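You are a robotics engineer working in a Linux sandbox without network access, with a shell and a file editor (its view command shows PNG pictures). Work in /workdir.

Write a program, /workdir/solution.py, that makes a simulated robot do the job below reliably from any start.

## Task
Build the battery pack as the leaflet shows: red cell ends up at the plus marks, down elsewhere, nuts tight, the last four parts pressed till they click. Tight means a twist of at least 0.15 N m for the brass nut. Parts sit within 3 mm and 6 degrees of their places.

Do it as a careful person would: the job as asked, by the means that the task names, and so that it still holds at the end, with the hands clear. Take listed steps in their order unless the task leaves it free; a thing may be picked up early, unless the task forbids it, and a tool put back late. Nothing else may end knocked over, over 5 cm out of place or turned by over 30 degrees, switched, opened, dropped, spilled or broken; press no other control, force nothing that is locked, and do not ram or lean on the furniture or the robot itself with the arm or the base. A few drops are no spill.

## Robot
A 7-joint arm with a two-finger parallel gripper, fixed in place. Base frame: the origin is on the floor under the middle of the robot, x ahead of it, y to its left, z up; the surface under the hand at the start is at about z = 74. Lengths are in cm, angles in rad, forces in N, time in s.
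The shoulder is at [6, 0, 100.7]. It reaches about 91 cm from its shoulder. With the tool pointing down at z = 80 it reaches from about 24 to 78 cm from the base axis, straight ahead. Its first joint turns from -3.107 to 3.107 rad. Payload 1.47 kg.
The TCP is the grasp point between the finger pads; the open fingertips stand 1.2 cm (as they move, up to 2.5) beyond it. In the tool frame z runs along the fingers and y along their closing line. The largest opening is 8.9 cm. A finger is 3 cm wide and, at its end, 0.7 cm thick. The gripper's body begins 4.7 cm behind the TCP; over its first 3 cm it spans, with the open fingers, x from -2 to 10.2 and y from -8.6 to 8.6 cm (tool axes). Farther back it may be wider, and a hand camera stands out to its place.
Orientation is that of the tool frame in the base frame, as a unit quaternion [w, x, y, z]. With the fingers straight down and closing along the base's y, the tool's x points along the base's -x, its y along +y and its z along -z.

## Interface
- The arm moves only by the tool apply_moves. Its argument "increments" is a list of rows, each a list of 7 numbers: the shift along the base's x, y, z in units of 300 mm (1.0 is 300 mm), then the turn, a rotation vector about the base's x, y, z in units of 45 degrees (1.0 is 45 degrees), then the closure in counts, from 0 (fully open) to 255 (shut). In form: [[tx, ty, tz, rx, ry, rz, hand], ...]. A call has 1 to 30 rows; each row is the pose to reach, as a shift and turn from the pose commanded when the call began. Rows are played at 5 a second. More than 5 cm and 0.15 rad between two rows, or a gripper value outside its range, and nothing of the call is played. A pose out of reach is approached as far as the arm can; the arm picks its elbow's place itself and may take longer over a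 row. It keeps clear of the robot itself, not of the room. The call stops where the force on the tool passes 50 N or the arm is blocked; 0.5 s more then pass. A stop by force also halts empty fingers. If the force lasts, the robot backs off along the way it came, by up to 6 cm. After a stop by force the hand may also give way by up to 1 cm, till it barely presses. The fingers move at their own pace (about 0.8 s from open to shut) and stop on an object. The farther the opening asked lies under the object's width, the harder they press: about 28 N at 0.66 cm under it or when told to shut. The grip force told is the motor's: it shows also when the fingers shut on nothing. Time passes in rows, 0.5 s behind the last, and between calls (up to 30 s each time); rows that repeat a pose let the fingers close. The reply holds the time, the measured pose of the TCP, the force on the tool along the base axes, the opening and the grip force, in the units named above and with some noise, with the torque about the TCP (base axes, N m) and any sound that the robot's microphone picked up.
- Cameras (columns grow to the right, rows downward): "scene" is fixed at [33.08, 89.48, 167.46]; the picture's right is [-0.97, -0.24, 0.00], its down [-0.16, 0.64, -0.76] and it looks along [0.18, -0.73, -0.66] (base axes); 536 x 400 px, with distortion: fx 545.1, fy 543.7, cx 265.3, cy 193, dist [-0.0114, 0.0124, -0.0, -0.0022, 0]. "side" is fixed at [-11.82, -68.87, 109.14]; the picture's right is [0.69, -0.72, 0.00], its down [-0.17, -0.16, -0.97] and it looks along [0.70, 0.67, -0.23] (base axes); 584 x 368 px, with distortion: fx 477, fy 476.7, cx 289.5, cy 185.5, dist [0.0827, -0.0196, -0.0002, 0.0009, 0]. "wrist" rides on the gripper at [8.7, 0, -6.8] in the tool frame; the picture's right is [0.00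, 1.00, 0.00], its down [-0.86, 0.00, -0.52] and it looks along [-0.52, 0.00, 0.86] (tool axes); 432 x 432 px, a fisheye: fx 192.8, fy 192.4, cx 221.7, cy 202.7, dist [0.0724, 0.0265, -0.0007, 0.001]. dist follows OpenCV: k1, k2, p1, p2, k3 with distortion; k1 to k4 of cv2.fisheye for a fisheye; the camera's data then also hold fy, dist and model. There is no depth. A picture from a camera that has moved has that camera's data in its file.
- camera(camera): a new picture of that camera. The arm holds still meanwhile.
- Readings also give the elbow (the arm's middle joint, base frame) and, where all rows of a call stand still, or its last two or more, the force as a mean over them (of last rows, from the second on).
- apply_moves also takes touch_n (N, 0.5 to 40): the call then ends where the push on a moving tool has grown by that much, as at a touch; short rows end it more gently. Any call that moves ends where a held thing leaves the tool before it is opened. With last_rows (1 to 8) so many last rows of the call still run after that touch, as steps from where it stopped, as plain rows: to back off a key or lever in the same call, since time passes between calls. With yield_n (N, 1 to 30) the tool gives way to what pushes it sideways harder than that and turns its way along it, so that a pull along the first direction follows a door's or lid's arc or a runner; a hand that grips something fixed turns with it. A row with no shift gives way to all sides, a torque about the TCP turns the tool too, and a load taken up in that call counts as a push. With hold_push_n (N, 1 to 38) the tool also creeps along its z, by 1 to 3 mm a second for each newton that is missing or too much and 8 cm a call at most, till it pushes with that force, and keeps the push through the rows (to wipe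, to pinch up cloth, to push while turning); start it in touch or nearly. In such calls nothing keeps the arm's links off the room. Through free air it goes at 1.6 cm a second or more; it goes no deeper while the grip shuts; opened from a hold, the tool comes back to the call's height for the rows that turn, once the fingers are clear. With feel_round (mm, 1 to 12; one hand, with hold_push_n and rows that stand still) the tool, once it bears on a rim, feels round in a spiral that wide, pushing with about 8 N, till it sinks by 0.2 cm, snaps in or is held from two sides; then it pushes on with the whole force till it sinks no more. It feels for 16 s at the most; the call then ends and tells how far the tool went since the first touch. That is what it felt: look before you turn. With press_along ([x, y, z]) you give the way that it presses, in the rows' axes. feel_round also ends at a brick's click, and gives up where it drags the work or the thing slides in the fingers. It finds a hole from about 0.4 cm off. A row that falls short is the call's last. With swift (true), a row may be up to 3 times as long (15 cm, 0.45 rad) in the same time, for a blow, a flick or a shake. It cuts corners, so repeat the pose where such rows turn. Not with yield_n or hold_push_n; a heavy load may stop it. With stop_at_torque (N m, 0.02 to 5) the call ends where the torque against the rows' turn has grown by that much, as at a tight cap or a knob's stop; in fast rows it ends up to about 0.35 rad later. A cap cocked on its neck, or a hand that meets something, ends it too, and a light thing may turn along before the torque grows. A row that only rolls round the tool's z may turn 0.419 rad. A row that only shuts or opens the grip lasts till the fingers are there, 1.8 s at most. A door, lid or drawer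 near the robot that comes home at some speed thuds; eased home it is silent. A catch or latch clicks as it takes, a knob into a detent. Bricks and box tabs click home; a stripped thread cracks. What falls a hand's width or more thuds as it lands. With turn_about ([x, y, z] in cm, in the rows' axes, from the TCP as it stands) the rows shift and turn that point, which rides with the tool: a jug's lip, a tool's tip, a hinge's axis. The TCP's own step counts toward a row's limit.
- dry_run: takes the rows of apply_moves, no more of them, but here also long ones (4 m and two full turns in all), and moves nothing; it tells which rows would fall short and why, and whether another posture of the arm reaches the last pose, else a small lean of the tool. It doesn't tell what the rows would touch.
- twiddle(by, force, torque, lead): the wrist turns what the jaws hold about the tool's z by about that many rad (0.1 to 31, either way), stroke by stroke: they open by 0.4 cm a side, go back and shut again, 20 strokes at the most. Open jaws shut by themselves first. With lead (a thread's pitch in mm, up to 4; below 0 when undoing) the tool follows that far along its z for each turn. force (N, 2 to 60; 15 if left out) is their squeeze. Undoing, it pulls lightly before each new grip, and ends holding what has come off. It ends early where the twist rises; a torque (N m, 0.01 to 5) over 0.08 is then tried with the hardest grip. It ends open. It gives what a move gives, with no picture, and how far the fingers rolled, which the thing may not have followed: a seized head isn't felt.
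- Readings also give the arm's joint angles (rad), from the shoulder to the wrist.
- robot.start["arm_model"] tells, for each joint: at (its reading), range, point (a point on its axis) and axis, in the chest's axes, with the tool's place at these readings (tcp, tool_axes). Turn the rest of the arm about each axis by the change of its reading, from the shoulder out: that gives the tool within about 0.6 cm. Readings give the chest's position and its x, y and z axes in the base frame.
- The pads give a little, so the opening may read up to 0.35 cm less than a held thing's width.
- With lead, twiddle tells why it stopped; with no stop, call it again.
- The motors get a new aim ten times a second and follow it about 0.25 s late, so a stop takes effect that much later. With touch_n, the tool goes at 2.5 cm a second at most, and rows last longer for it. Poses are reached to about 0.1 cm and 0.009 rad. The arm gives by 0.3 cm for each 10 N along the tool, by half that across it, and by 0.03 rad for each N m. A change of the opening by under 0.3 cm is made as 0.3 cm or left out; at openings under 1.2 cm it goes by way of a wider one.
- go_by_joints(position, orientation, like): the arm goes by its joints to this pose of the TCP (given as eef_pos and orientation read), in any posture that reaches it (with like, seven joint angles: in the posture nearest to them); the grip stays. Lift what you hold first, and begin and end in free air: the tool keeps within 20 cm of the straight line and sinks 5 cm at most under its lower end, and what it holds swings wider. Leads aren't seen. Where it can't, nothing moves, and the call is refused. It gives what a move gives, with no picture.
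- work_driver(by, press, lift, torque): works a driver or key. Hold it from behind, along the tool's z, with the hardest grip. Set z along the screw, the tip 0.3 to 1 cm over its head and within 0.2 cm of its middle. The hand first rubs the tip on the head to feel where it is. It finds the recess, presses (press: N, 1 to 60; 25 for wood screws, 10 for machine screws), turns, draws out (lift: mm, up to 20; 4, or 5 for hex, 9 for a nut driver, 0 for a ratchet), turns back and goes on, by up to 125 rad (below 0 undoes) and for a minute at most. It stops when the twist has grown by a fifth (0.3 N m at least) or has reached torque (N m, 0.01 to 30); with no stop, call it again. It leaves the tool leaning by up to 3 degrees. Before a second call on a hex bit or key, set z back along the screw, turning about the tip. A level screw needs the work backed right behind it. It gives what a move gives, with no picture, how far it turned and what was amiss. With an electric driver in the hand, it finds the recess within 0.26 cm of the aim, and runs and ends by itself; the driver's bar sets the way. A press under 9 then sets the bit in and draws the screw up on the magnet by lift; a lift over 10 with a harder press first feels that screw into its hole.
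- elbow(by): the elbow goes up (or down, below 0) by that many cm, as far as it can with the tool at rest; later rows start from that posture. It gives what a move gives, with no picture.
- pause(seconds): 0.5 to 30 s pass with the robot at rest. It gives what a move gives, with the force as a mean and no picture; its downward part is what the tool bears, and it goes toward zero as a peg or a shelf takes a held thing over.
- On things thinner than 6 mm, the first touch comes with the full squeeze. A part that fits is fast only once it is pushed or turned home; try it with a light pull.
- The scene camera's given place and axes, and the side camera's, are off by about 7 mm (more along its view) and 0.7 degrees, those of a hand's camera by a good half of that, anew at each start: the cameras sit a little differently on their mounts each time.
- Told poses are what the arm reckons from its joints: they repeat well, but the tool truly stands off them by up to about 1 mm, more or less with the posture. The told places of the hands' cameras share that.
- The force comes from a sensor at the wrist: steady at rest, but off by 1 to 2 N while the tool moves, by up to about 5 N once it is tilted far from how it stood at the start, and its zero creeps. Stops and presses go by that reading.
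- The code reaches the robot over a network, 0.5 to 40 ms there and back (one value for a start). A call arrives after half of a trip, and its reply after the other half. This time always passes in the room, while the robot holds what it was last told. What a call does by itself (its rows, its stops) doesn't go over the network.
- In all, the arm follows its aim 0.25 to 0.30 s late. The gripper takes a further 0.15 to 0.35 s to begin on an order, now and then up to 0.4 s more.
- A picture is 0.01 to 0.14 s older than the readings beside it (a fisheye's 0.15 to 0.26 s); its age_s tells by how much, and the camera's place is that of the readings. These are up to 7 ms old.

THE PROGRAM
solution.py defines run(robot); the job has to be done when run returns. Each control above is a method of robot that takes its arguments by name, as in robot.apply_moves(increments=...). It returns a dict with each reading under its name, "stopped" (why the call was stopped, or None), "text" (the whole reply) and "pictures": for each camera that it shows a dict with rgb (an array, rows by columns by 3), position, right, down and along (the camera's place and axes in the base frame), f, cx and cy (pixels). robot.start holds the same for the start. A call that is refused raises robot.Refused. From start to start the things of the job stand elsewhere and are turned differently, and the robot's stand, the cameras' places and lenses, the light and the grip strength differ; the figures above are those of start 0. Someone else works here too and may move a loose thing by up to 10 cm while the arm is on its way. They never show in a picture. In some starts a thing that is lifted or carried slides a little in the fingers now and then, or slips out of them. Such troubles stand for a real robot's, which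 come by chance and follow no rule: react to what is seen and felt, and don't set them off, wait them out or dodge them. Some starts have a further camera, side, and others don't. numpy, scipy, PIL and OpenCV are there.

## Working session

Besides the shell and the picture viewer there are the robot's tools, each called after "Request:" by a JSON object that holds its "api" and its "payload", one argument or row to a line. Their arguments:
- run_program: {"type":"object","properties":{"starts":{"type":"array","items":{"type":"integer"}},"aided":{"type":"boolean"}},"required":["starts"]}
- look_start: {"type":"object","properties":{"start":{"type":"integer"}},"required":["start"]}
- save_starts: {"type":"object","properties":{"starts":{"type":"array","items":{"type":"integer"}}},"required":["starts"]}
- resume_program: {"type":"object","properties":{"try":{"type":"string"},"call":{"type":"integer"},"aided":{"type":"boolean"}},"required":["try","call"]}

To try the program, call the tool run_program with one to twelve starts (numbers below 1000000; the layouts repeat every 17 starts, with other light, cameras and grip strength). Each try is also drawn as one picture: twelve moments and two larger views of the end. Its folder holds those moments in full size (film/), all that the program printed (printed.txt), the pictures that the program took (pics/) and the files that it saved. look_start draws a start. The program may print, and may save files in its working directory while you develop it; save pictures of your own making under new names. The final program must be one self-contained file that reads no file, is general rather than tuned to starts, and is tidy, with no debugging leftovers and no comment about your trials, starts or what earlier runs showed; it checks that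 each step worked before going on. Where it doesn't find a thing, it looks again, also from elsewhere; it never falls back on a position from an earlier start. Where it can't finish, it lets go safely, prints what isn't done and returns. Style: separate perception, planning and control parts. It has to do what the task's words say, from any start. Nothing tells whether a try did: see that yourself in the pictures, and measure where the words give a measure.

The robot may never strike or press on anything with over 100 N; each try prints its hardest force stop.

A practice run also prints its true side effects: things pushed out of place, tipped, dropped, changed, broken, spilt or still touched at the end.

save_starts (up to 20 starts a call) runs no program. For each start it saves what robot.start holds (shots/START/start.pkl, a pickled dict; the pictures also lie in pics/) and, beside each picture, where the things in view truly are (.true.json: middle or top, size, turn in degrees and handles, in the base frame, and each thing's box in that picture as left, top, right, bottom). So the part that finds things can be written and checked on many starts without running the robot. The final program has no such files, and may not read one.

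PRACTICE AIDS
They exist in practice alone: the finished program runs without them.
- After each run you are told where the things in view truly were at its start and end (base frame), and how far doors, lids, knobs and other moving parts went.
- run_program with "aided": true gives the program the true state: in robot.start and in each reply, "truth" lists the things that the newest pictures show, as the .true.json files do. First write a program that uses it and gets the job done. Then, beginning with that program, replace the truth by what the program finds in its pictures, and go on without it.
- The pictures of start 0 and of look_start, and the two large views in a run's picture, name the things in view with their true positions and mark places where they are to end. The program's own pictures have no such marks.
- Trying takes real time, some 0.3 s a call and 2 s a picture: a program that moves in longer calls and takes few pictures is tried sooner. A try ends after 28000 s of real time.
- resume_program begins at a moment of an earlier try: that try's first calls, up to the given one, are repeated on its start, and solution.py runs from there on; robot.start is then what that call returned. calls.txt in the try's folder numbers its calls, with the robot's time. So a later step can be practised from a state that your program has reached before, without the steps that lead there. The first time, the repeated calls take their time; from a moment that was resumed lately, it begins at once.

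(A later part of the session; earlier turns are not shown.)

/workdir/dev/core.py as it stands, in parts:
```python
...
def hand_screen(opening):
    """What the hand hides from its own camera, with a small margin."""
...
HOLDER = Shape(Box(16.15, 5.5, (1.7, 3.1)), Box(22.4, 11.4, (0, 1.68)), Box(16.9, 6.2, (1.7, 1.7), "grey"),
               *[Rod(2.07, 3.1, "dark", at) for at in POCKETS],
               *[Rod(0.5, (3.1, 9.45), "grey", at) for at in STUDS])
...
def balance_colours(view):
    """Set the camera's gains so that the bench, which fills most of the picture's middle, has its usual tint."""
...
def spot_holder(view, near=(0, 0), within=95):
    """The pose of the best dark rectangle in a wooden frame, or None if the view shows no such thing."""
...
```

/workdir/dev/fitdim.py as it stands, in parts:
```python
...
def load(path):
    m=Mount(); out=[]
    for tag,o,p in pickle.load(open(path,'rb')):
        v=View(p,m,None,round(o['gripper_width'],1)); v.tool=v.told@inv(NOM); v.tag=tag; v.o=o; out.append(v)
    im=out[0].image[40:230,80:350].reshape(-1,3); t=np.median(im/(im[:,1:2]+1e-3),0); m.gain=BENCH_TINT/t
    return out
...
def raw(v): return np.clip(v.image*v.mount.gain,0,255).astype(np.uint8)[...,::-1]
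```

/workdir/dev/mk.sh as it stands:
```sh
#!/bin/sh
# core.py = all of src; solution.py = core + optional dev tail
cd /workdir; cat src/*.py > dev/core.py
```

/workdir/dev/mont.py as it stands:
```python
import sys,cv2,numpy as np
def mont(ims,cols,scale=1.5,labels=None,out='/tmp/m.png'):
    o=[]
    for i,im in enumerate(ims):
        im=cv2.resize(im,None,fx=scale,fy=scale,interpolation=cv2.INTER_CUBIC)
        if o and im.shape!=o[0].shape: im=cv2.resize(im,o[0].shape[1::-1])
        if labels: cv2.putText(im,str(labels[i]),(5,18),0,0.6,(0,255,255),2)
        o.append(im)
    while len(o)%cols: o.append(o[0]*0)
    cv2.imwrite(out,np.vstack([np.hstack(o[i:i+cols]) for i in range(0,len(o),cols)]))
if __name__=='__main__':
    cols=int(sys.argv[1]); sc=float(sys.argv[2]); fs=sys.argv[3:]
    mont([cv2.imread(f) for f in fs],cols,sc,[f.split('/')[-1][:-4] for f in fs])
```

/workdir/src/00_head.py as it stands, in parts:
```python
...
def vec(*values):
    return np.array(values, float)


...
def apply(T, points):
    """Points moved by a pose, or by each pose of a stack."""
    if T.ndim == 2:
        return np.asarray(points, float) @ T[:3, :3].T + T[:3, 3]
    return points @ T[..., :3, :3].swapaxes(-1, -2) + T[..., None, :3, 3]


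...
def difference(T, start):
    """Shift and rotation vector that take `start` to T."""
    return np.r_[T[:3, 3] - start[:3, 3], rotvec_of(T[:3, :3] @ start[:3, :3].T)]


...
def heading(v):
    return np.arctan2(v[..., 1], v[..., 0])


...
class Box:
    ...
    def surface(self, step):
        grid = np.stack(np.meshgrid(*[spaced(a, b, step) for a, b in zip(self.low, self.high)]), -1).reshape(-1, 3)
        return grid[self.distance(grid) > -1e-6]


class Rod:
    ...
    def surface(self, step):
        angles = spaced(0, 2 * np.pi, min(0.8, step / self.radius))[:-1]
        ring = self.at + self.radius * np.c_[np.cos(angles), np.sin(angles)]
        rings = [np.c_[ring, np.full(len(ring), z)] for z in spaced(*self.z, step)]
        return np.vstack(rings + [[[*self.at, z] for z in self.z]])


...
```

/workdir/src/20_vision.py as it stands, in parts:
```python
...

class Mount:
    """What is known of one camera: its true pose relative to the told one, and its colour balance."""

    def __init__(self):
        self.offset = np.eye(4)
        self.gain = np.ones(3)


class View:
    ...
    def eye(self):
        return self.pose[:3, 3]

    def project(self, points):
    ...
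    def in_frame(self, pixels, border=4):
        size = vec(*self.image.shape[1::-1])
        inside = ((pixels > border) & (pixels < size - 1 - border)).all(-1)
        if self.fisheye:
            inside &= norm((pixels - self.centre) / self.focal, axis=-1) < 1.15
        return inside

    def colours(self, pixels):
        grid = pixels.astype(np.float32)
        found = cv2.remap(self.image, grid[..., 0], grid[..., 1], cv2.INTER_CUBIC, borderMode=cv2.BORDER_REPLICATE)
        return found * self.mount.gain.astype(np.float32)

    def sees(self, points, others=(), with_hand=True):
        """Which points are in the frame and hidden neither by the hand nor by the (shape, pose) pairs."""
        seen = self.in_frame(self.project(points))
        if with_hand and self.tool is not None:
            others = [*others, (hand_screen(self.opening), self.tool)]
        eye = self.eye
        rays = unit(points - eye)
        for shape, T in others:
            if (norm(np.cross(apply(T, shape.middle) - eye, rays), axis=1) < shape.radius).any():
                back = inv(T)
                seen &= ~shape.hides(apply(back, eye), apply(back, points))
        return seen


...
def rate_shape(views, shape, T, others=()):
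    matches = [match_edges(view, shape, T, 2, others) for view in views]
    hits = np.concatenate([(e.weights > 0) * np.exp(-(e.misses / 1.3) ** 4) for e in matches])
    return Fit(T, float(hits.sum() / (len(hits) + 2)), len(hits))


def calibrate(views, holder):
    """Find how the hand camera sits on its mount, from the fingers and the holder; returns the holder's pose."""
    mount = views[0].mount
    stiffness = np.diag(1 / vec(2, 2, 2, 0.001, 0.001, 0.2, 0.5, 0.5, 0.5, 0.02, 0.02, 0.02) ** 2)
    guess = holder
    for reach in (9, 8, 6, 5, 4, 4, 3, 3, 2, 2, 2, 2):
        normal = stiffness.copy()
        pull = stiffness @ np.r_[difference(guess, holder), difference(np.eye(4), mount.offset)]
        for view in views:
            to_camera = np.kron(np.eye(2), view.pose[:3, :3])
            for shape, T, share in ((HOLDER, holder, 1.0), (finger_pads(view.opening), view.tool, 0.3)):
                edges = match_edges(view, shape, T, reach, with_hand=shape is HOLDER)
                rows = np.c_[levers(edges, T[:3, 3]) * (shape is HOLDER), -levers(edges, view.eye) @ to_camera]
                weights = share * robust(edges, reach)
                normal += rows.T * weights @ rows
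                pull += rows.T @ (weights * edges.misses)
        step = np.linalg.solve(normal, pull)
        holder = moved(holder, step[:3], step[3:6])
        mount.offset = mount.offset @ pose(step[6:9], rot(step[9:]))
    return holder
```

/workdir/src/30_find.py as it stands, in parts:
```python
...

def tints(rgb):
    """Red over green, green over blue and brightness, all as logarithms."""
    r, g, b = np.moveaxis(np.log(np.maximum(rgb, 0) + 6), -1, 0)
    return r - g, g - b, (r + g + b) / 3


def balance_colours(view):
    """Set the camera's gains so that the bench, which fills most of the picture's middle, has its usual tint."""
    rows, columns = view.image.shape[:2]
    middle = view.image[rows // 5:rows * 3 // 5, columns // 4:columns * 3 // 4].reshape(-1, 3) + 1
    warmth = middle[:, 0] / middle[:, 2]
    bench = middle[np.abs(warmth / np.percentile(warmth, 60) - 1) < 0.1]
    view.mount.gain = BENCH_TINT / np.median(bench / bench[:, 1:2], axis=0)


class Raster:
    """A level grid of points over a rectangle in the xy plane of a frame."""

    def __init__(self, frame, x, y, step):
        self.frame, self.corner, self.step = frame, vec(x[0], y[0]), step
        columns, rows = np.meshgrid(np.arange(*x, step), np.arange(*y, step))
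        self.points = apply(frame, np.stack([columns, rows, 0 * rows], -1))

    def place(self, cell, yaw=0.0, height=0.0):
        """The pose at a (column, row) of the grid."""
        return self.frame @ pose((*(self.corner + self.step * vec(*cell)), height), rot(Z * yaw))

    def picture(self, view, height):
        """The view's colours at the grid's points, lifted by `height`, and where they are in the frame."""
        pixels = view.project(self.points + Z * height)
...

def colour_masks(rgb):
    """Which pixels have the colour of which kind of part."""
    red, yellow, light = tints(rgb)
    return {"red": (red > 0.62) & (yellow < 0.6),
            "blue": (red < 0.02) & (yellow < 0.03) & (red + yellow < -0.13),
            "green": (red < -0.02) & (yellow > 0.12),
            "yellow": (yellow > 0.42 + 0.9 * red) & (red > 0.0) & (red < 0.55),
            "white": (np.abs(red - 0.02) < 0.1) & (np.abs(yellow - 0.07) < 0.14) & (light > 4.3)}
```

View /tmp/m.png

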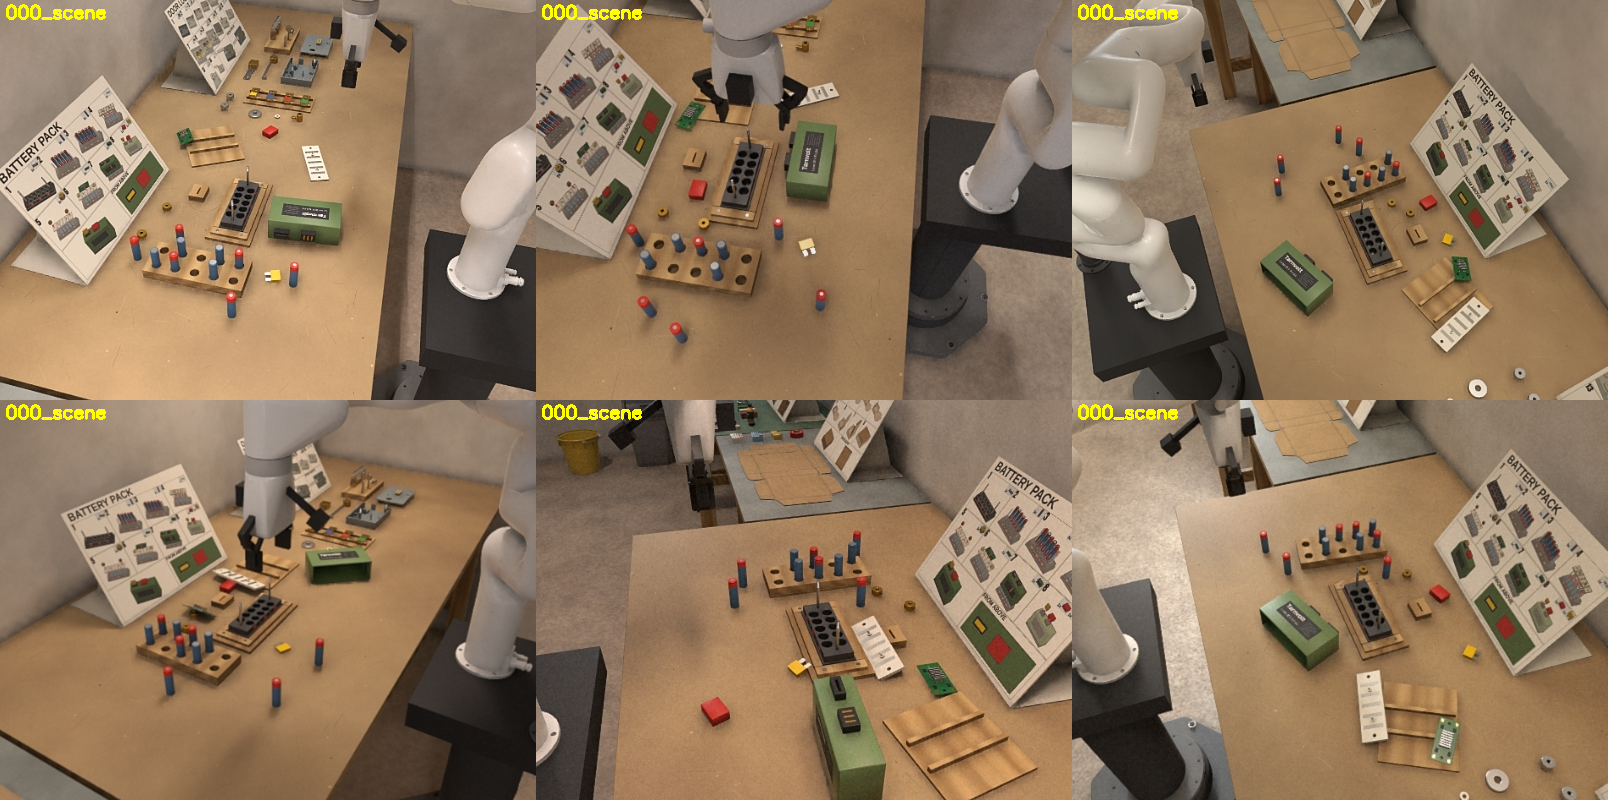

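```bash
cd /workdir/dev && cat > /tmp/a.py <<'E'
import sys; sys.path.insert(0,'/workdir/dev')
from fitdim import *
V=load('/workdir/runs/022_start21/log.pkl'); balance_colours(V[0])
mont([raw(v) for v in V],5,0.8,list(range(20)))
print([v.o['joints'] for v in V[::4]])
E
python /tmp/a.py; python - <<'E'
import json,glob
for s in range(17):
    T={}
    for f in glob.glob(f'/workdir/shots/{s}/pics/*.true.json'):
        for t in json.load(open(f))['things']: T[tuple(t['centre'])]=t
    print(s,'; '.join('%s %s y%d t%d'%(t['name'].split()[-1],','.join('%.0f'%c for c in t['centre'][:2])+',%.1f'%t['centre'][2],t['yaw'],t.get('tilt',-1)) for t in T.values() if t['name'] in('contact plate','circuit board','pack case','blade fuse','terminal guard','brass nut')))
E
```

```text
[array([ 0.583,  0.265, -0.398,  1.695,  0.108,  1.199, -0.075]), array([ 0.745,  0.602, -0.499,  1.463,  0.072,  1.349,  2.337]), array([ 0.84 , -0.201, -0.187,  2.04 , -0.037,  1.304,  0.038]), array([ 0.536,  0.049, -0.311,  1.873,  0.024,  0.922, -0.017]), array([ 0.202,  0.661, -0.412,  1.068,  0.29 ,  1.11 , -0.126])]
0 plate 48,-31,74.8 y111 t0; nut 83,8,74.7 y-63 t0; nut 80,-3,74.7 y158 t0; board 87,-32,75.9 y121 t21; case 46,-4,77.0 y-174 t90; fuse 50,12,74.4 y-70 t90
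1 plate -14,-43,74.8 y119 t0; nut 24,-67,74.7 y-69 t0; nut 26,-58,74.7 y-32 t0; board -3,-70,75.2 y169 t0; case 7,-39,77.0 y1 t90; fuse 27,-36,74.4 y-61 t90
2 plate 69,-31,75.4 y21 t0; nut 68,7,74.7 y-24 t0; nut 71,2,74.7 y21 t0; board 76,-18,75.9 y-114 t18; case 37,-7,77.0 y115 t90; fuse 77,-9,74.4 y-134 t90
3 plate 67,-36,76.4 y-68 t0; nut 75,5,74.7 y105 t0; nut 70,4,74.7 y28 t0; board 82,-40,75.2 y176 t7; case 46,-27,77.0 y-118 t90; fuse 51,-4,74.4 y-128 t90
4 plate 72,-1,76.1 y172 t15; nut 70,24,74.7 y137 t0; nut 72,19,74.7 y96 t0; board 72,17,75.8 y-1 t40; case 51,-19,77.0 y40 t90; fuse 47,19,74.4 y-117 t90
5 plate 47,-6,75.3 y-114 t5; nut 68,8,74.7 y113 t0; nut 69,-12,74.7 y96 t0; board 81,-31,75.0 y46 t4; case 44,-22,77.0 y9 t90; fuse 75,-14,74.4 y82 t90
6 plate 70,-23,75.7 y145 t8; nut 66,5,74.7 y52 t0; nut 65,-1,74.7 y104 t0; board 72,-12,76.1 y173 t20; case 40,-24,77.0 y-102 t90; fuse 44,-0,74.4 y-127 t90
7 plate 60,-16,75.2 y71 t7; nut 60,26,74.7 y-106 t0; nut 65,18,74.7 y-177 t0; board 74,-21,75.8 y29 t10; case 46,-8,77.0 y86 t90; fuse 76,4,74.4 y36 t90
8 plate 65,8,75.7 y-90 t23; nut 72,26,74.7 y-16 t0; nut 77,19,74.7 y139 t0; board 73,-2,75.0 y-93 t4; case 53,-14,79.0 y-93 t0; fuse 51,6,74.8 y-66 t102
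9 plate 55,-29,75.8 y73 t15; nut 67,6,74.7 y23 t0; nut 77,1,74.7 y78 t0; board 65,-41,76.2 y-129 t12; case 47,-8,77.0 y112 t90; fuse 80,-25,74.4 y-140 t90
10 plate 61,-15,76.4 y93 t10; nut 78,9,74.7 y174 t0; nut 67,18,74.7 y73 t0; board 68,-6,75.2 y109 t7; case 43,-4,77.0 y-77 t90; fuse 77,29,74.4 y-3 t90
11 plate 64,-37,76.2 y47 t10; nut 71,6,74.7 y-40 t0; nut 64,1,74.7 y-154 t0; board 73,-16,74.6 y-10 t0; case 43,-25,77.0 y-137 t90; fuse 68,25,74.4 y-172 t90
12 plate 64,-20,76.3 y-99 t4; nut 70,9,74.7 y82 t0; nut 67,1,74.7 y73 t0; board 72,-24,76.2 y77 t0; case 53,-29,79.0 y-93 t0; fuse 65,36,74.4 y-46 t90
13 plate 64,-16,76.0 y-126 t8; nut 64,12,74.7 y-105 t0; nut 66,24,74.7 y-1 t0; board 76,-2,75.0 y-21 t8; case 44,1,77.0 y97 t90; fuse 44,-17,74.4 y137 t90
14 plate 67,-13,76.4 y-98 t0; nut 67,19,74.7 y68 t0; nut 75,5,74.7 y-46 t0; board 66,6,76.3 y-16 t0; case 46,-9,77.0 y-88 t90; fuse 46,12,74.4 y31 t90
15 plate 74,-12,75.4 y135 t0; nut 74,22,74.7 y-34 t0; nut 76,12,74.7 y118 t0; board 77,-27,75.8 y135 t18; case 46,-16,77.0 y58 t90; fuse 51,9,74.4 y81 t90
16 plate 49,-26,74.8 y-99 t0; nut 69,-1,74.7 y151 t0; nut 76,-3,74.7 y-84 t0; board 69,-36,75.8 y73 t10; case 60,-38,77.0 y91 t90; fuse 45,-12,74.4 y113 t90
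```

View /tmp/m.png

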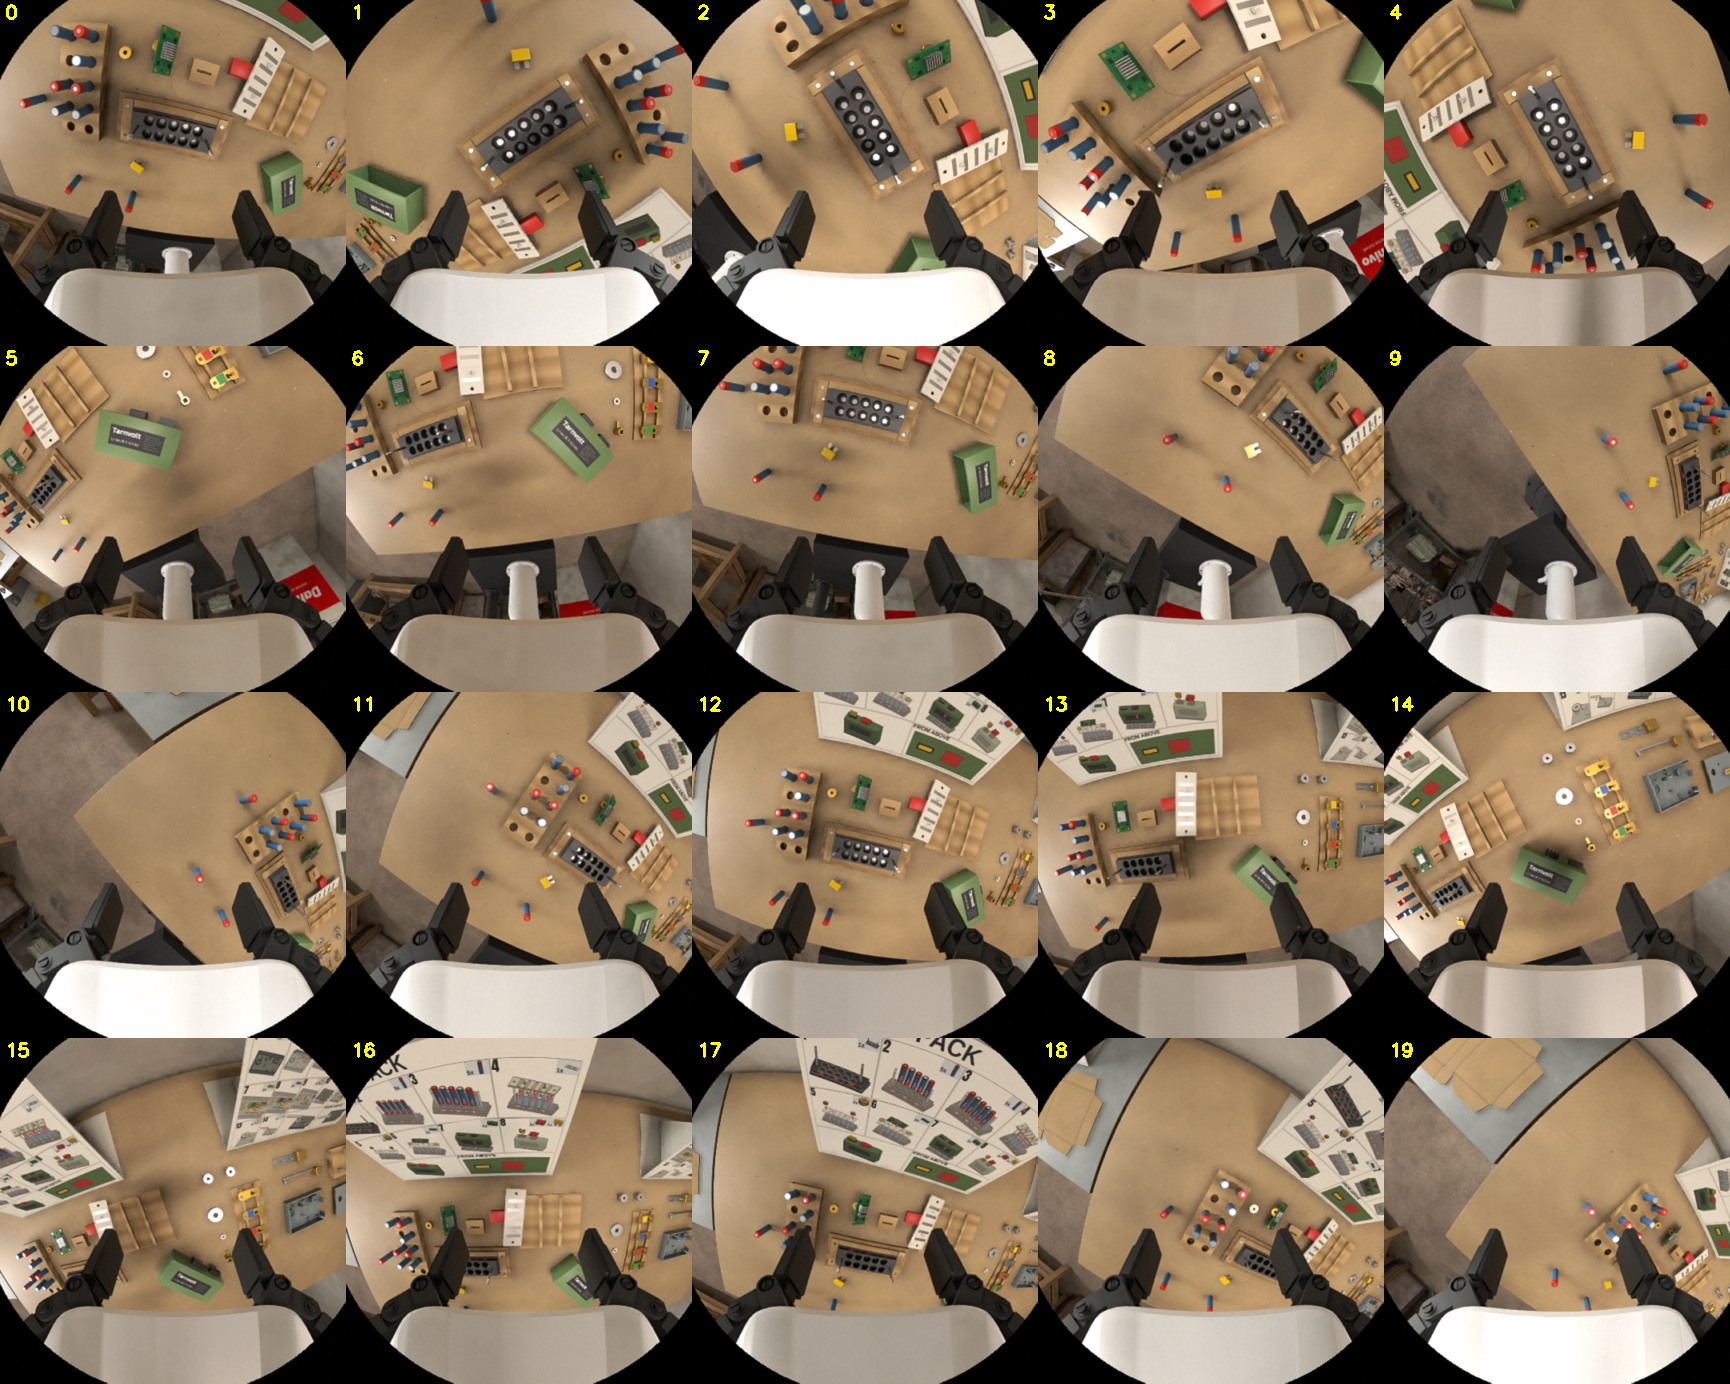

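```bash
cd /workdir && cat > dev/sv.py <<'E'
from fitdim import *
import os,json,glob,time
STARTS=[17,1,2,3,21,5,6,7,8,9,12,0,4]
def views(s):
    f=glob.glob(f'/workdir/runs/022_start{s}/log.pkl')+glob.glob(f'/workdir/runs/006_start{s}/log.pkl')
    V=load(f[0]); V=[v for v in V if v.tag=='cal']+[v for v in V if v.tag!='cal'] if '022' in f[0] else V[8:]+V[:8]
    balance_colours(V[0])
    for v in V: v.opening=round(v.o['gripper_width'],2)
    return V
def truths(s):
    T={}
    for f in glob.glob(f'/workdir/shots/{s%17}/pics/*.true.json'):
        for t in json.load(open(f))['things']: T[tuple(t['centre'])]=t
    return list(T.values())
def survey(s):
    V=views(s); f=f'/tmp/cal{s}.pkl'
    if not os.path.exists(f):
        H=spot_holder(V[0],V[0].eye[:2],30); H=calibrate(V[:5],H); pickle.dump((H,V[0].mount.offset),open(f,'wb'))
    H,V[0].mount.offset=pickle.load(open(f,'rb'))
    return V,H,truths(s)
E
rm -f /tmp/cal*.pkl; cat > /tmp/a.py <<'E'
import sys; sys.path.insert(0,'/workdir/dev')
from sv import *
for s in STARTS:
    V=views(s); t=time.time(); H0=spot_holder(V[0],V[0].eye[:2],30); H=calibrate(V[:5],H0)
    print(s,difference(H,H0)[[0,1,2,5]],H[:3,3],'%.2f'%rate_shape(V[:5],HOLDER,H).score,difference(V[0].mount.offset,np.eye(4)),V[0].mount.gain,'%.1f'%(time.time()-t))
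E
sh dev/mk.sh; python /tmp/a.py
```

```text
17 [-0.026 -0.355 -0.023  0.011] [62.594 -6.935 73.977] 0.86 [-0.336 -0.034 -0.645 -0.004  0.011 -0.007] [1.065 1.    0.94 ] 0.5
1 [ 0.415  0.001 -0.075 -0.006] [ 12.925 -52.559  73.925] 0.87 [ 0.058 -0.134 -0.605 -0.001 -0.009  0.004] [0.959 1.    1.049] 0.5
2 [-0.372 -0.315  0.117 -0.006] [57.568 -1.925 74.117] 0.80 [-0.037 -0.36   0.714  0.001  0.005 -0.006] [0.974 1.    1.023] 0.4
3 [-0.644 -0.117  0.015  0.001] [62.646 -7.007 74.015] 0.87 [ 0.253  0.02   0.322 -0.012  0.006 -0.004] [0.986 1.    1.042] 0.4
21 [-0.303  0.069  0.088  0.003] [57.697 13.069 74.088] 0.87 [-0.183 -0.002 -0.067 -0.004  0.012  0.002] [1.018 1.    1.018] 0.4
5 [-0.595 -0.022 -0.131  0.001] [57.575 -1.942 73.869] 0.84 [-0.189  0.159 -0.781 -0.01   0.002  0.004] [1.015 1.    0.976] 0.4
6 [-0.531  0.437  0.067  0.003] [57.609 -6.963 74.067] 0.85 [-0.216  0.18   0.18  -0.005  0.001 -0.002] [0.991 1.    1.021] 0.4
7 [-0.37   0.305  0.057  0.   ] [57.6   12.925 74.057] 0.86 [-0.331  0.164 -0.953 -0.008  0.015  0.003] [0.953 1.    1.081] 0.4
8 [ 0.036  0.357  0.092 -0.057] [57.616 12.997 74.092] 0.89 [-0.089 -0.081 -0.27  -0.006 -0.002  0.013] [0.962 1.    1.038] 0.4
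9 [-0.291 -0.279 -0.106 -0.001] [62.569 -6.969 73.894] 0.87 [-0.037 -0.165 -0.327 -0.008  0.005 -0.007] [1.023 1.    1.004] 0.5
12 [-0.153 -0.051 -0.153 -0.003] [57.577 -1.871 73.847] 0.84 [ 0.267  0.066 -0.001 -0.002 -0.003  0.   ] [0.98 1.   1.04] 0.5
0 [-0.268  0.008  0.009 -0.   ] [62.672 -7.002 74.009] 0.80 [-0.148  0.244 -0.375  0.005  0.007 -0.007] [1.031 1.    0.974] 0.5
4 [ 0.171 -0.039  0.163 -0.03 ] [57.321 13.091 74.163] 0.46 [ 0.483 -0.147  0.161  0.005 -0.015  0.028] [0.986 1.    1.042] 0.5
```

```bash
cd /workdir && cat > /tmp/a.py <<'E'
import sys; sys.path.insert(0,'/workdir/dev')
from sv import *
s=4
V=views(s)
for i in range(5):
    V[0].mount.offset=np.eye(4); H0=spot_holder(V[i],V[i].eye[:2],30); print(H0[:3,3],heading(H0[:3,0]))
    H=H0
    for k in range(3):
        H=calibrate(V[:5],H)
        print('  ',H[:3,3],heading(H[:3,0]),'%.2f'%rate_shape(V[:5],HOLDER,H).score,difference(V[0].mount.offset,np.eye(4)))
E
python /tmp/a.py
```

```text
[57.15 13.13 74.  ] -1.570796326794897
   [57.321 13.091 74.163] -1.6007019700690106 0.46 [ 0.483 -0.147  0.161  0.005 -0.015  0.028]
   [57.61  12.976 73.93 ] -1.5626031092972408 0.83 [ 0.164 -0.64   0.128  0.002  0.008 -0.003]
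   [57.61  12.976 73.929] -1.5625053705877459 0.83 [ 0.163 -0.641  0.129  0.002  0.008 -0.003]
[57.89 12.64 74.  ] -1.570796326794897
   [57.995 12.594 74.073] -1.5455941679401233 0.31 [ 0.212 -0.812  0.119 -0.028 -0.002 -0.01 ]
   [57.817 12.739 73.99 ] -1.5669799342853423 0.36 [ 0.534 -0.78   0.202 -0.015 -0.016  0.01 ]
   [57.61  12.976 73.931] -1.5625619383021938 0.83 [ 0.164 -0.641  0.129  0.002  0.008 -0.003]
[56.78 12.9  74.  ] -1.570796326794897
   [57.111 12.872 74.379] -1.4731021628641383 0.40 [-1.119 -0.529 -0.09  -0.02   0.066 -0.081]
   [57.606 12.972 73.944] -1.5631061501294574 0.82 [ 0.162 -0.636  0.125  0.002  0.008 -0.003]
   [57.61  12.976 73.93 ] -1.562525702635032 0.83 [ 0.163 -0.641  0.128  0.002  0.008 -0.003]
[57.37 13.92 74.  ] -1.570796326794897
   [57.319 13.435 74.505] -1.5856379708974677 0.39 [ 0.104  0.633 -0.093  0.026 -0.006  0.017]
   [57.228 13.154 74.256] -1.6188466585342633 0.45 [ 0.623  0.133  0.185  0.011 -0.026  0.043]
   [57.609 12.975 73.932] -1.5631140771888934 0.83 [ 0.169 -0.638  0.127  0.002  0.008 -0.003]
[58.38 13.44 74.  ] -1.518436449235067
   [58.173 13.531 74.008] -1.5484697203280653 0.34 [ 0.123 -0.911  0.13  -0.043  0.    -0.018]
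   [58.166 13.452 73.792] -1.583339546170761 0.34 [ 0.705 -1.078  0.362 -0.047 -0.029  0.012]
   [58.168 13.453 73.788] -1.5831404705471441 0.34 [ 0.708 -1.081  0.363 -0.048 -0.03   0.012]
```

```bash
cd /workdir && cat dev/e13.py dev/e12.py | head -50; python - <<'E'
import re
p='/workdir/src/20_vision.py'; s=open(p).read()
s=s.replace("for reach in (9, 8, 6, 5, 4, 4, 3, 3, 2, 2, 2, 2):","mount.offset = np.eye(4)\n    for reach in np.repeat((12, 10, 9, 8, 6, 5, 4, 3, 2), 3):")
s=s.replace('''class Mount:
''','''def tints(rgb):
    """Red over green, green over blue and brightness, all as logarithms."""
    r, g, b = np.moveaxis(np.log(np.maximum(rgb, 0) + 6), -1, 0)
    return r - g, g - b, (r + g + b) / 3


def colour_masks(rgb):
    """Which pixels have the colour of which kind of part."""
    red, yellow, light = tints(rgb)
    return {"red": (red > 0.62) & (yellow < 0.6),
            "blue": (red < 0.02) & (yellow < 0.03) & (red + yellow < -0.13),
            "green": (red < -0.02) & (yellow > 0.12),
            "yellow": (yellow > 0.42 + 0.9 * red) & (red > 0.0) & (red < 0.55),
            "white": (np.abs(red - 0.03) < 0.1) & (np.abs(yellow - 0.08) < 0.15) & (light > 4.3)}


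def filled(mask):
    contours, _ = cv2.findContours(np.uint8(mask), cv2.RETR_EXTERNAL, cv2.CHAIN_APPROX_SIMPLE)
    return cv2.drawContours(np.zeros(mask.shape, np.uint8), contours, -1, 1, cv2.FILLED)


def look_up(image, pixels):
    """The values of an image at the nearest whole pixels."""
    column, row = np.moveaxis(np.clip(pixels + 0.5, 0, vec(*image.shape[1::-1]) - 1).astype(int), -1, 0)
    return image[row, column]


class Mount:
''')
s=s.replace('''    def sees(self, points''','''    @functools.cached_property
    def clear(self):
        """Which pixels show the room, and not the hand or the rim of the lens."""
        mask = np.uint8(self.in_frame(np.indices(self.image.shape[1::-1]).T)).copy()
        for solid in hand_screen(self.opening).solids if self.tool is not None else ():
            pixels = np.clip(self.project(apply(self.tool, solid.surface(3))), -1e4, 1e4)
            cv2.fillConvexPoly(mask, cv2.convexHull(np.int32(pixels)), 0)
        return mask > 0

    @functools.cached_property
    def gaps(self):
        """For each colour, how far each pixel is from a patch of that colour."""
        return {colour: cv2.distanceTransform(1 - filled(mask & self.clear), cv2.DIST_L2, 3)
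                for colour, mask in colour_masks(self.image * self.mount.gain).items()}

    def sees(self, points''')
open(p,'w').write(s)
p='/workdir/src/30_find.py'; s=open(p).read()
s=s[:s.index('def tints')]+s[s.index('def balance_colours'):s.index('def colour_masks')].rstrip()+'\n'
open(p,'w').write(s)
E
rm /tmp/cal*.pkl; sh dev/mk.sh; cat > /tmp/a.py <<'E'
import sys; sys.path.insert(0,'/workdir/dev')
from sv import *
ims=[];im2=[]
for s,i in [(17,16),(8,17),(3,16),(7,13)]:
    V,H,_=survey(s); v=V[i]; o=np.zeros(v.image.shape,np.uint8); o[~v.clear]=60
    for k,c in dict(white=(255,255,255),green=(0,200,0),red=(0,0,255),blue=(255,80,0),yellow=(0,255,255)).items(): o[v.gaps[k]==0]=c
    ims.append(raw(v)[:330]); im2.append(o[:330])
mont(ims+im2,4,1.0)
E
python /tmp/a.py
```

```text
def run(robot):
    a,H=resume16(robot,140); C=H@pose((-.06,.05,1.9))
    T=pose(apply(C,(-5,0,13.2+2.43)),downward(0)); a.follow([moved(T,Z*4)]); a.set_opening(0); a.follow([T]); rest=a.force; inh=inv(a.tool)@C@pose((-5,0,13.2-3.35))
    push(a,C,inh,(3,)); lean=np.zeros(6); total=np.zeros(6)
    for i in range(12):
        off=difference(T,a.tool); off[2]=0; load=a.force-rest; off[:2]+=.02*load[:2]
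        if load[2]>38 or 'heard' in a.reading: break
        step=off+lean; step[2]=-.35; lean+=.5*off*(i>0); total+=step
        a.note(robot.apply_moves(increments=[[*(step[:3]/30).tolist(),*(step[3:]/(np.pi/4)).tolist(),255]])); print(total,difference(a.tool,T),a.force,a.reading.get('heard'),[(t['centre'],t['tilt']) for t in truth(a,'fuse')])
    a.note(robot.apply_moves(increments=[[*(-total[:3]*k/30).tolist(),*(-total[3:]*k/(np.pi/4)).tolist(),255] for k in (.25,.5,.75,1)])); say(a,'back'); print(difference(a.tool,T))
    tr(a,'fuse'); a.follow([moved(T,Z*4)]); a.set_opening(6)
    for yaw in (-2,0,2): a.follow([pose(a.tool[:3,3],downward(yaw))]); snap(a,'fuse')
def run(robot):
    a,H=resume16(robot,52); print(truth(a,'guard'),truth(a,'block'),truth(a,'rest'),truth(a,'fuse')); C=H@pose(Z*1.94); V=[]
    for yaw in (2,0,-2): a.follow([pose(C[:3,3]+Z*16,downward(yaw))]); V.append(snap(a,'case'))
    balance_colours(V[1]); f=fit_shape(V,CASE,C,[.3,.3,.3,.001,.001,.02]); C=f.pose; print((inv(H)@C)[:3,3],f.score)
    t=truth(a,'guard')[0]; P=pose((*t['centre'][:2],73.98),rot(Z*np.radians(t['yaw']-180))); a.set_opening(4.4); V=[]
    for yaw in (-2,0,2): a.follow([pose(P[:3,3]+Z*16,downward(yaw))]); V.append(snap(a,'cap'))
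    f=fit_shape(V,CAP,P,[.3,.3,.3,.001,.001,.05]); print(f.pose[:3,3],np.degrees(yawof(f.pose)),f.score)
    G=P@pose(Z*(.3+2.46),downward(0)); goto(a,moved(G,Z*2),90); a.follow([G],.3,touch_n=4); a.set_opening(0); say(a,'grip'); inh=inv(a.tool)@P; snap(a,'cap grip')
    T=C@pose((1.2,0,10.05))@inv(inh); goto(a,moved(T,Z*1),92); assert np.linalg.norm(difference(moved(T,Z*1),a.tool))<.3; snap(a,'cap over'); push(a,C,inh); tr(a,'guard'); snap(a,'cap in')
    push(a,C,inh,(5,)); a.set_opening(4.2); a.follow([moved(a.tool,Z*5)]); snap(a,'cap done'); tr(a,'guard')
    t=truth(a,'fuse')[0]; V=[]
    for yaw in (-2,0,2): a.follow([pose(vec(*t['centre'])+Z*16,downward(yaw))]); V.append(snap(a,'fuse'))
    fs=[]
    for s in (1,-1):
        R=rot(Z*np.radians(t['yaw']))@rot(X*s*np.pi/2); fs.append(fit_shape(V,FUSE,pose(vec(*t['centre'])-R@vec(0,0,1.68),R),[.3,.3,.05,.001,.001,.05])); print(fs[-1])
    P=max(fs,key=lambda f:f.score).pose; e=P[:3,2]
    R=downward(heading(e))@rot(-Y*.6)
    if abs(heading(e))>2: R=R@rot(Z*np.pi)
    sg=np.sign(R[:,0]@e); corner=apply(P,(0,0,2.3)); corner[2]=74.07
    G=pose(corner,R)@pose((sg*1.5*(-1),0,-2.47)); G=pose(corner,R)@pose((np.sign(R[2,0])*1.5,0,-2.47)); print(G)
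    a.follow([pose(a.tool[:3,3],downward(0)),moved(G,Z*13),moved(G,Z*1.5)]); a.follow([G],.15,touch_n=3); say(a,'down'); print(a.reading['joint angles']); a.set_opening(0); say(a,'grip'); inh=inv(a.tool)@P; snap(a,'fuse grip')
    Ts=[C@pose((-5,0,10.0),rot(Z*k*np.pi))@inv(inh) for k in (0,1)]; T=max(Ts,key=lambda T:T[0,2]); print(T)
    a.follow([moved(a.tool,Z*16)]); a.follow([pose(a.tool[:3,3]+Z*2,downward(0)),moved(T,Z*4),moved(T,Z*1)]); say(a,'over'); print(a.reading['joint angles']); assert np.linalg.norm(difference(moved(T,Z*1),a.tool))<.3
    snap(a,'fuse over'); tr(a,'fuse'); push(a,C,inh); tr(a,'fuse'); snap(a,'fuse in')
    push(a,C,inh,(5,)); a.set_opening(4.); a.follow([moved(a.tool,Z*5)]); snap(a,'fuse done'); tr(a,'fuse')rm: cannot remove '/tmp/cal*.pkl': No such file or directory
```

View /tmp/m.png

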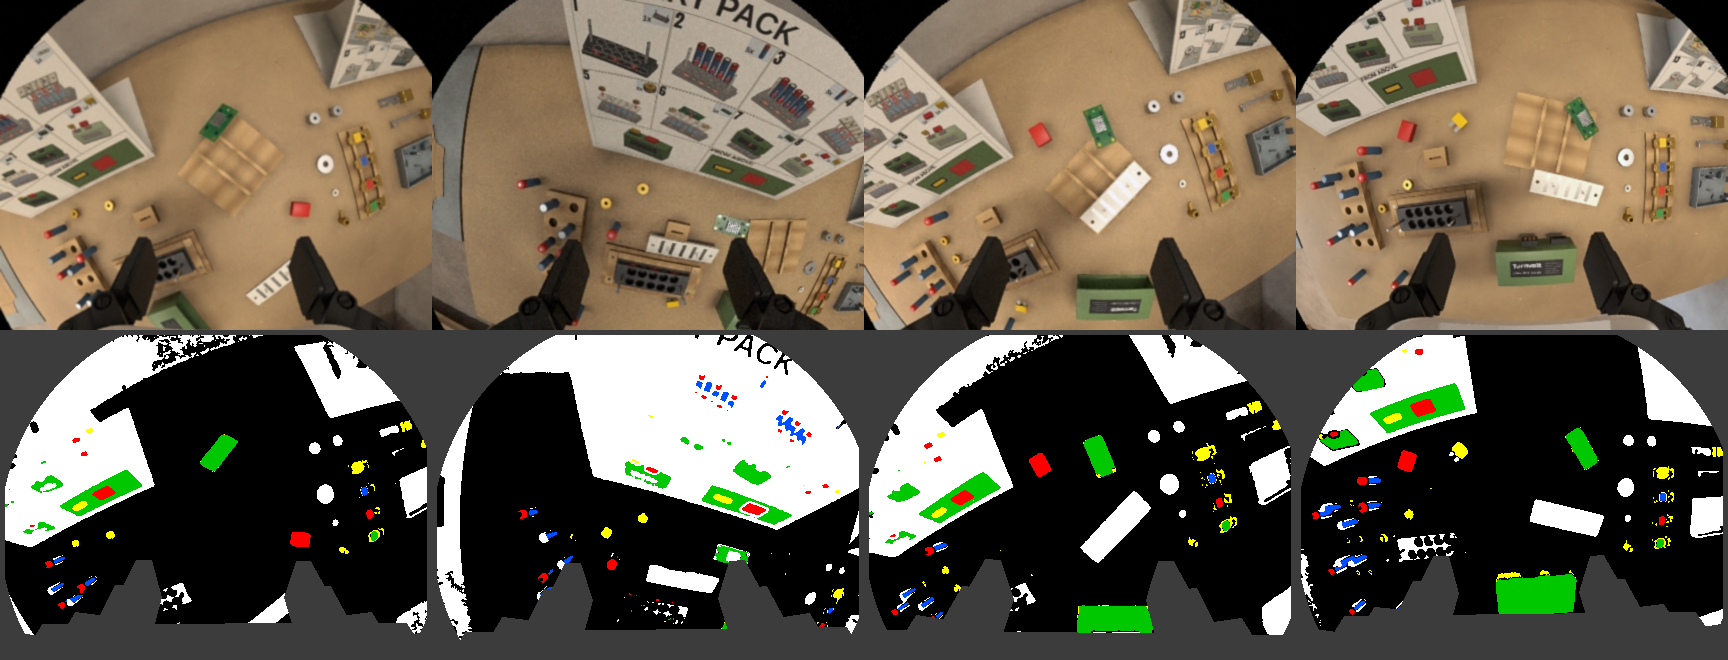

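```bash
cd /workdir && cat > /tmp/a.py <<'E'
import sys; sys.path.insert(0,'/workdir/dev')
from sv import *
for s in STARTS:
    V,H,T=survey(s)
    def st(P):
        c=np.vstack([v.colours(v.project(P)[None])[0][look_up(v.clear,v.project(P))] for v in V]); r,y,l=tints(c); return r,y,l
    r,y,l=st(np.array([t['centre'] for t in T if 'cell' in t['name']]))
    r2,y2,l2=st(apply(H,[(x,y,3.1) for x in (-7.5,-6,6,7.5) for y in (-2,2)]))
    r3,y3,l3=st(np.array([vec(*t['centre'])+(dx,dy,.7) for t in T if 'brass nut' in t['name'] for dx in (-.5,.5) for dy in (-.5,.5)]))
    print(s,'cell sum',np.percentile(r+y,[10,40,70]),'r',np.percentile(r,[10,40,70]),'holder',np.percentile(r2+y2,[5,50]),'nut',np.percentile(y3-.9*r3,[10,30,60]))
E
python /tmp/a.py
```

```text
17 cell sum [-0.33  -0.204  0.053] r [-0.196 -0.11   0.042] holder [0.106 0.126] nut [0.165 0.344 0.511]
1 cell sum [-0.436 -0.375 -0.286] r [-0.259 -0.217 -0.145] holder [0.085 0.116] nut [0.338 0.449 0.495]
2 cell sum [-0.423 -0.344 -0.084] r [-0.25  -0.189 -0.04 ] holder [0.083 0.108] nut [0.322 0.435 0.492]
3 cell sum [-0.391 -0.324 -0.151] r [-0.228 -0.188 -0.074] holder [0.106 0.127] nut [0.176 0.357 0.483]
21 cell sum [-0.562 -0.394 -0.227] r [-0.312 -0.234 -0.089] holder [0.07  0.103] nut [0.17  0.427 0.545]
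5 cell sum [-0.433 -0.344 -0.17 ] r [-0.26  -0.193 -0.084] holder [0.093 0.111] nut [0.318 0.465 0.519]
6 cell sum [-0.44  -0.362 -0.203] r [-0.255 -0.209 -0.085] holder [0.087 0.105] nut [0.28  0.414 0.49 ]
7 cell sum [-0.48  -0.389 -0.222] r [-0.264 -0.21  -0.089] holder [0.059 0.112] nut [0.286 0.417 0.488]
8 cell sum [-0.479 -0.397 -0.244] r [-0.27  -0.221 -0.097] holder [0.067 0.108] nut [0.326 0.431 0.494]
9 cell sum [-0.453 -0.351 -0.068] r [-0.256 -0.199 -0.037] holder [0.074 0.11 ] nut [0.274 0.419 0.493]
12 cell sum [-0.485 -0.362 -0.146] r [-0.281 -0.198 -0.062] holder [0.074 0.112] nut [0.311 0.444 0.552]
0 cell sum [-0.381 -0.28  -0.038] r [-0.219 -0.153  0.004] holder [0.101 0.128] nut [0.36  0.465 0.557]
4 cell sum [-0.425 -0.266 -0.046] r [-0.249 -0.135 -0.035] holder [0.093 0.118] nut [0.244 0.444 0.548]
```

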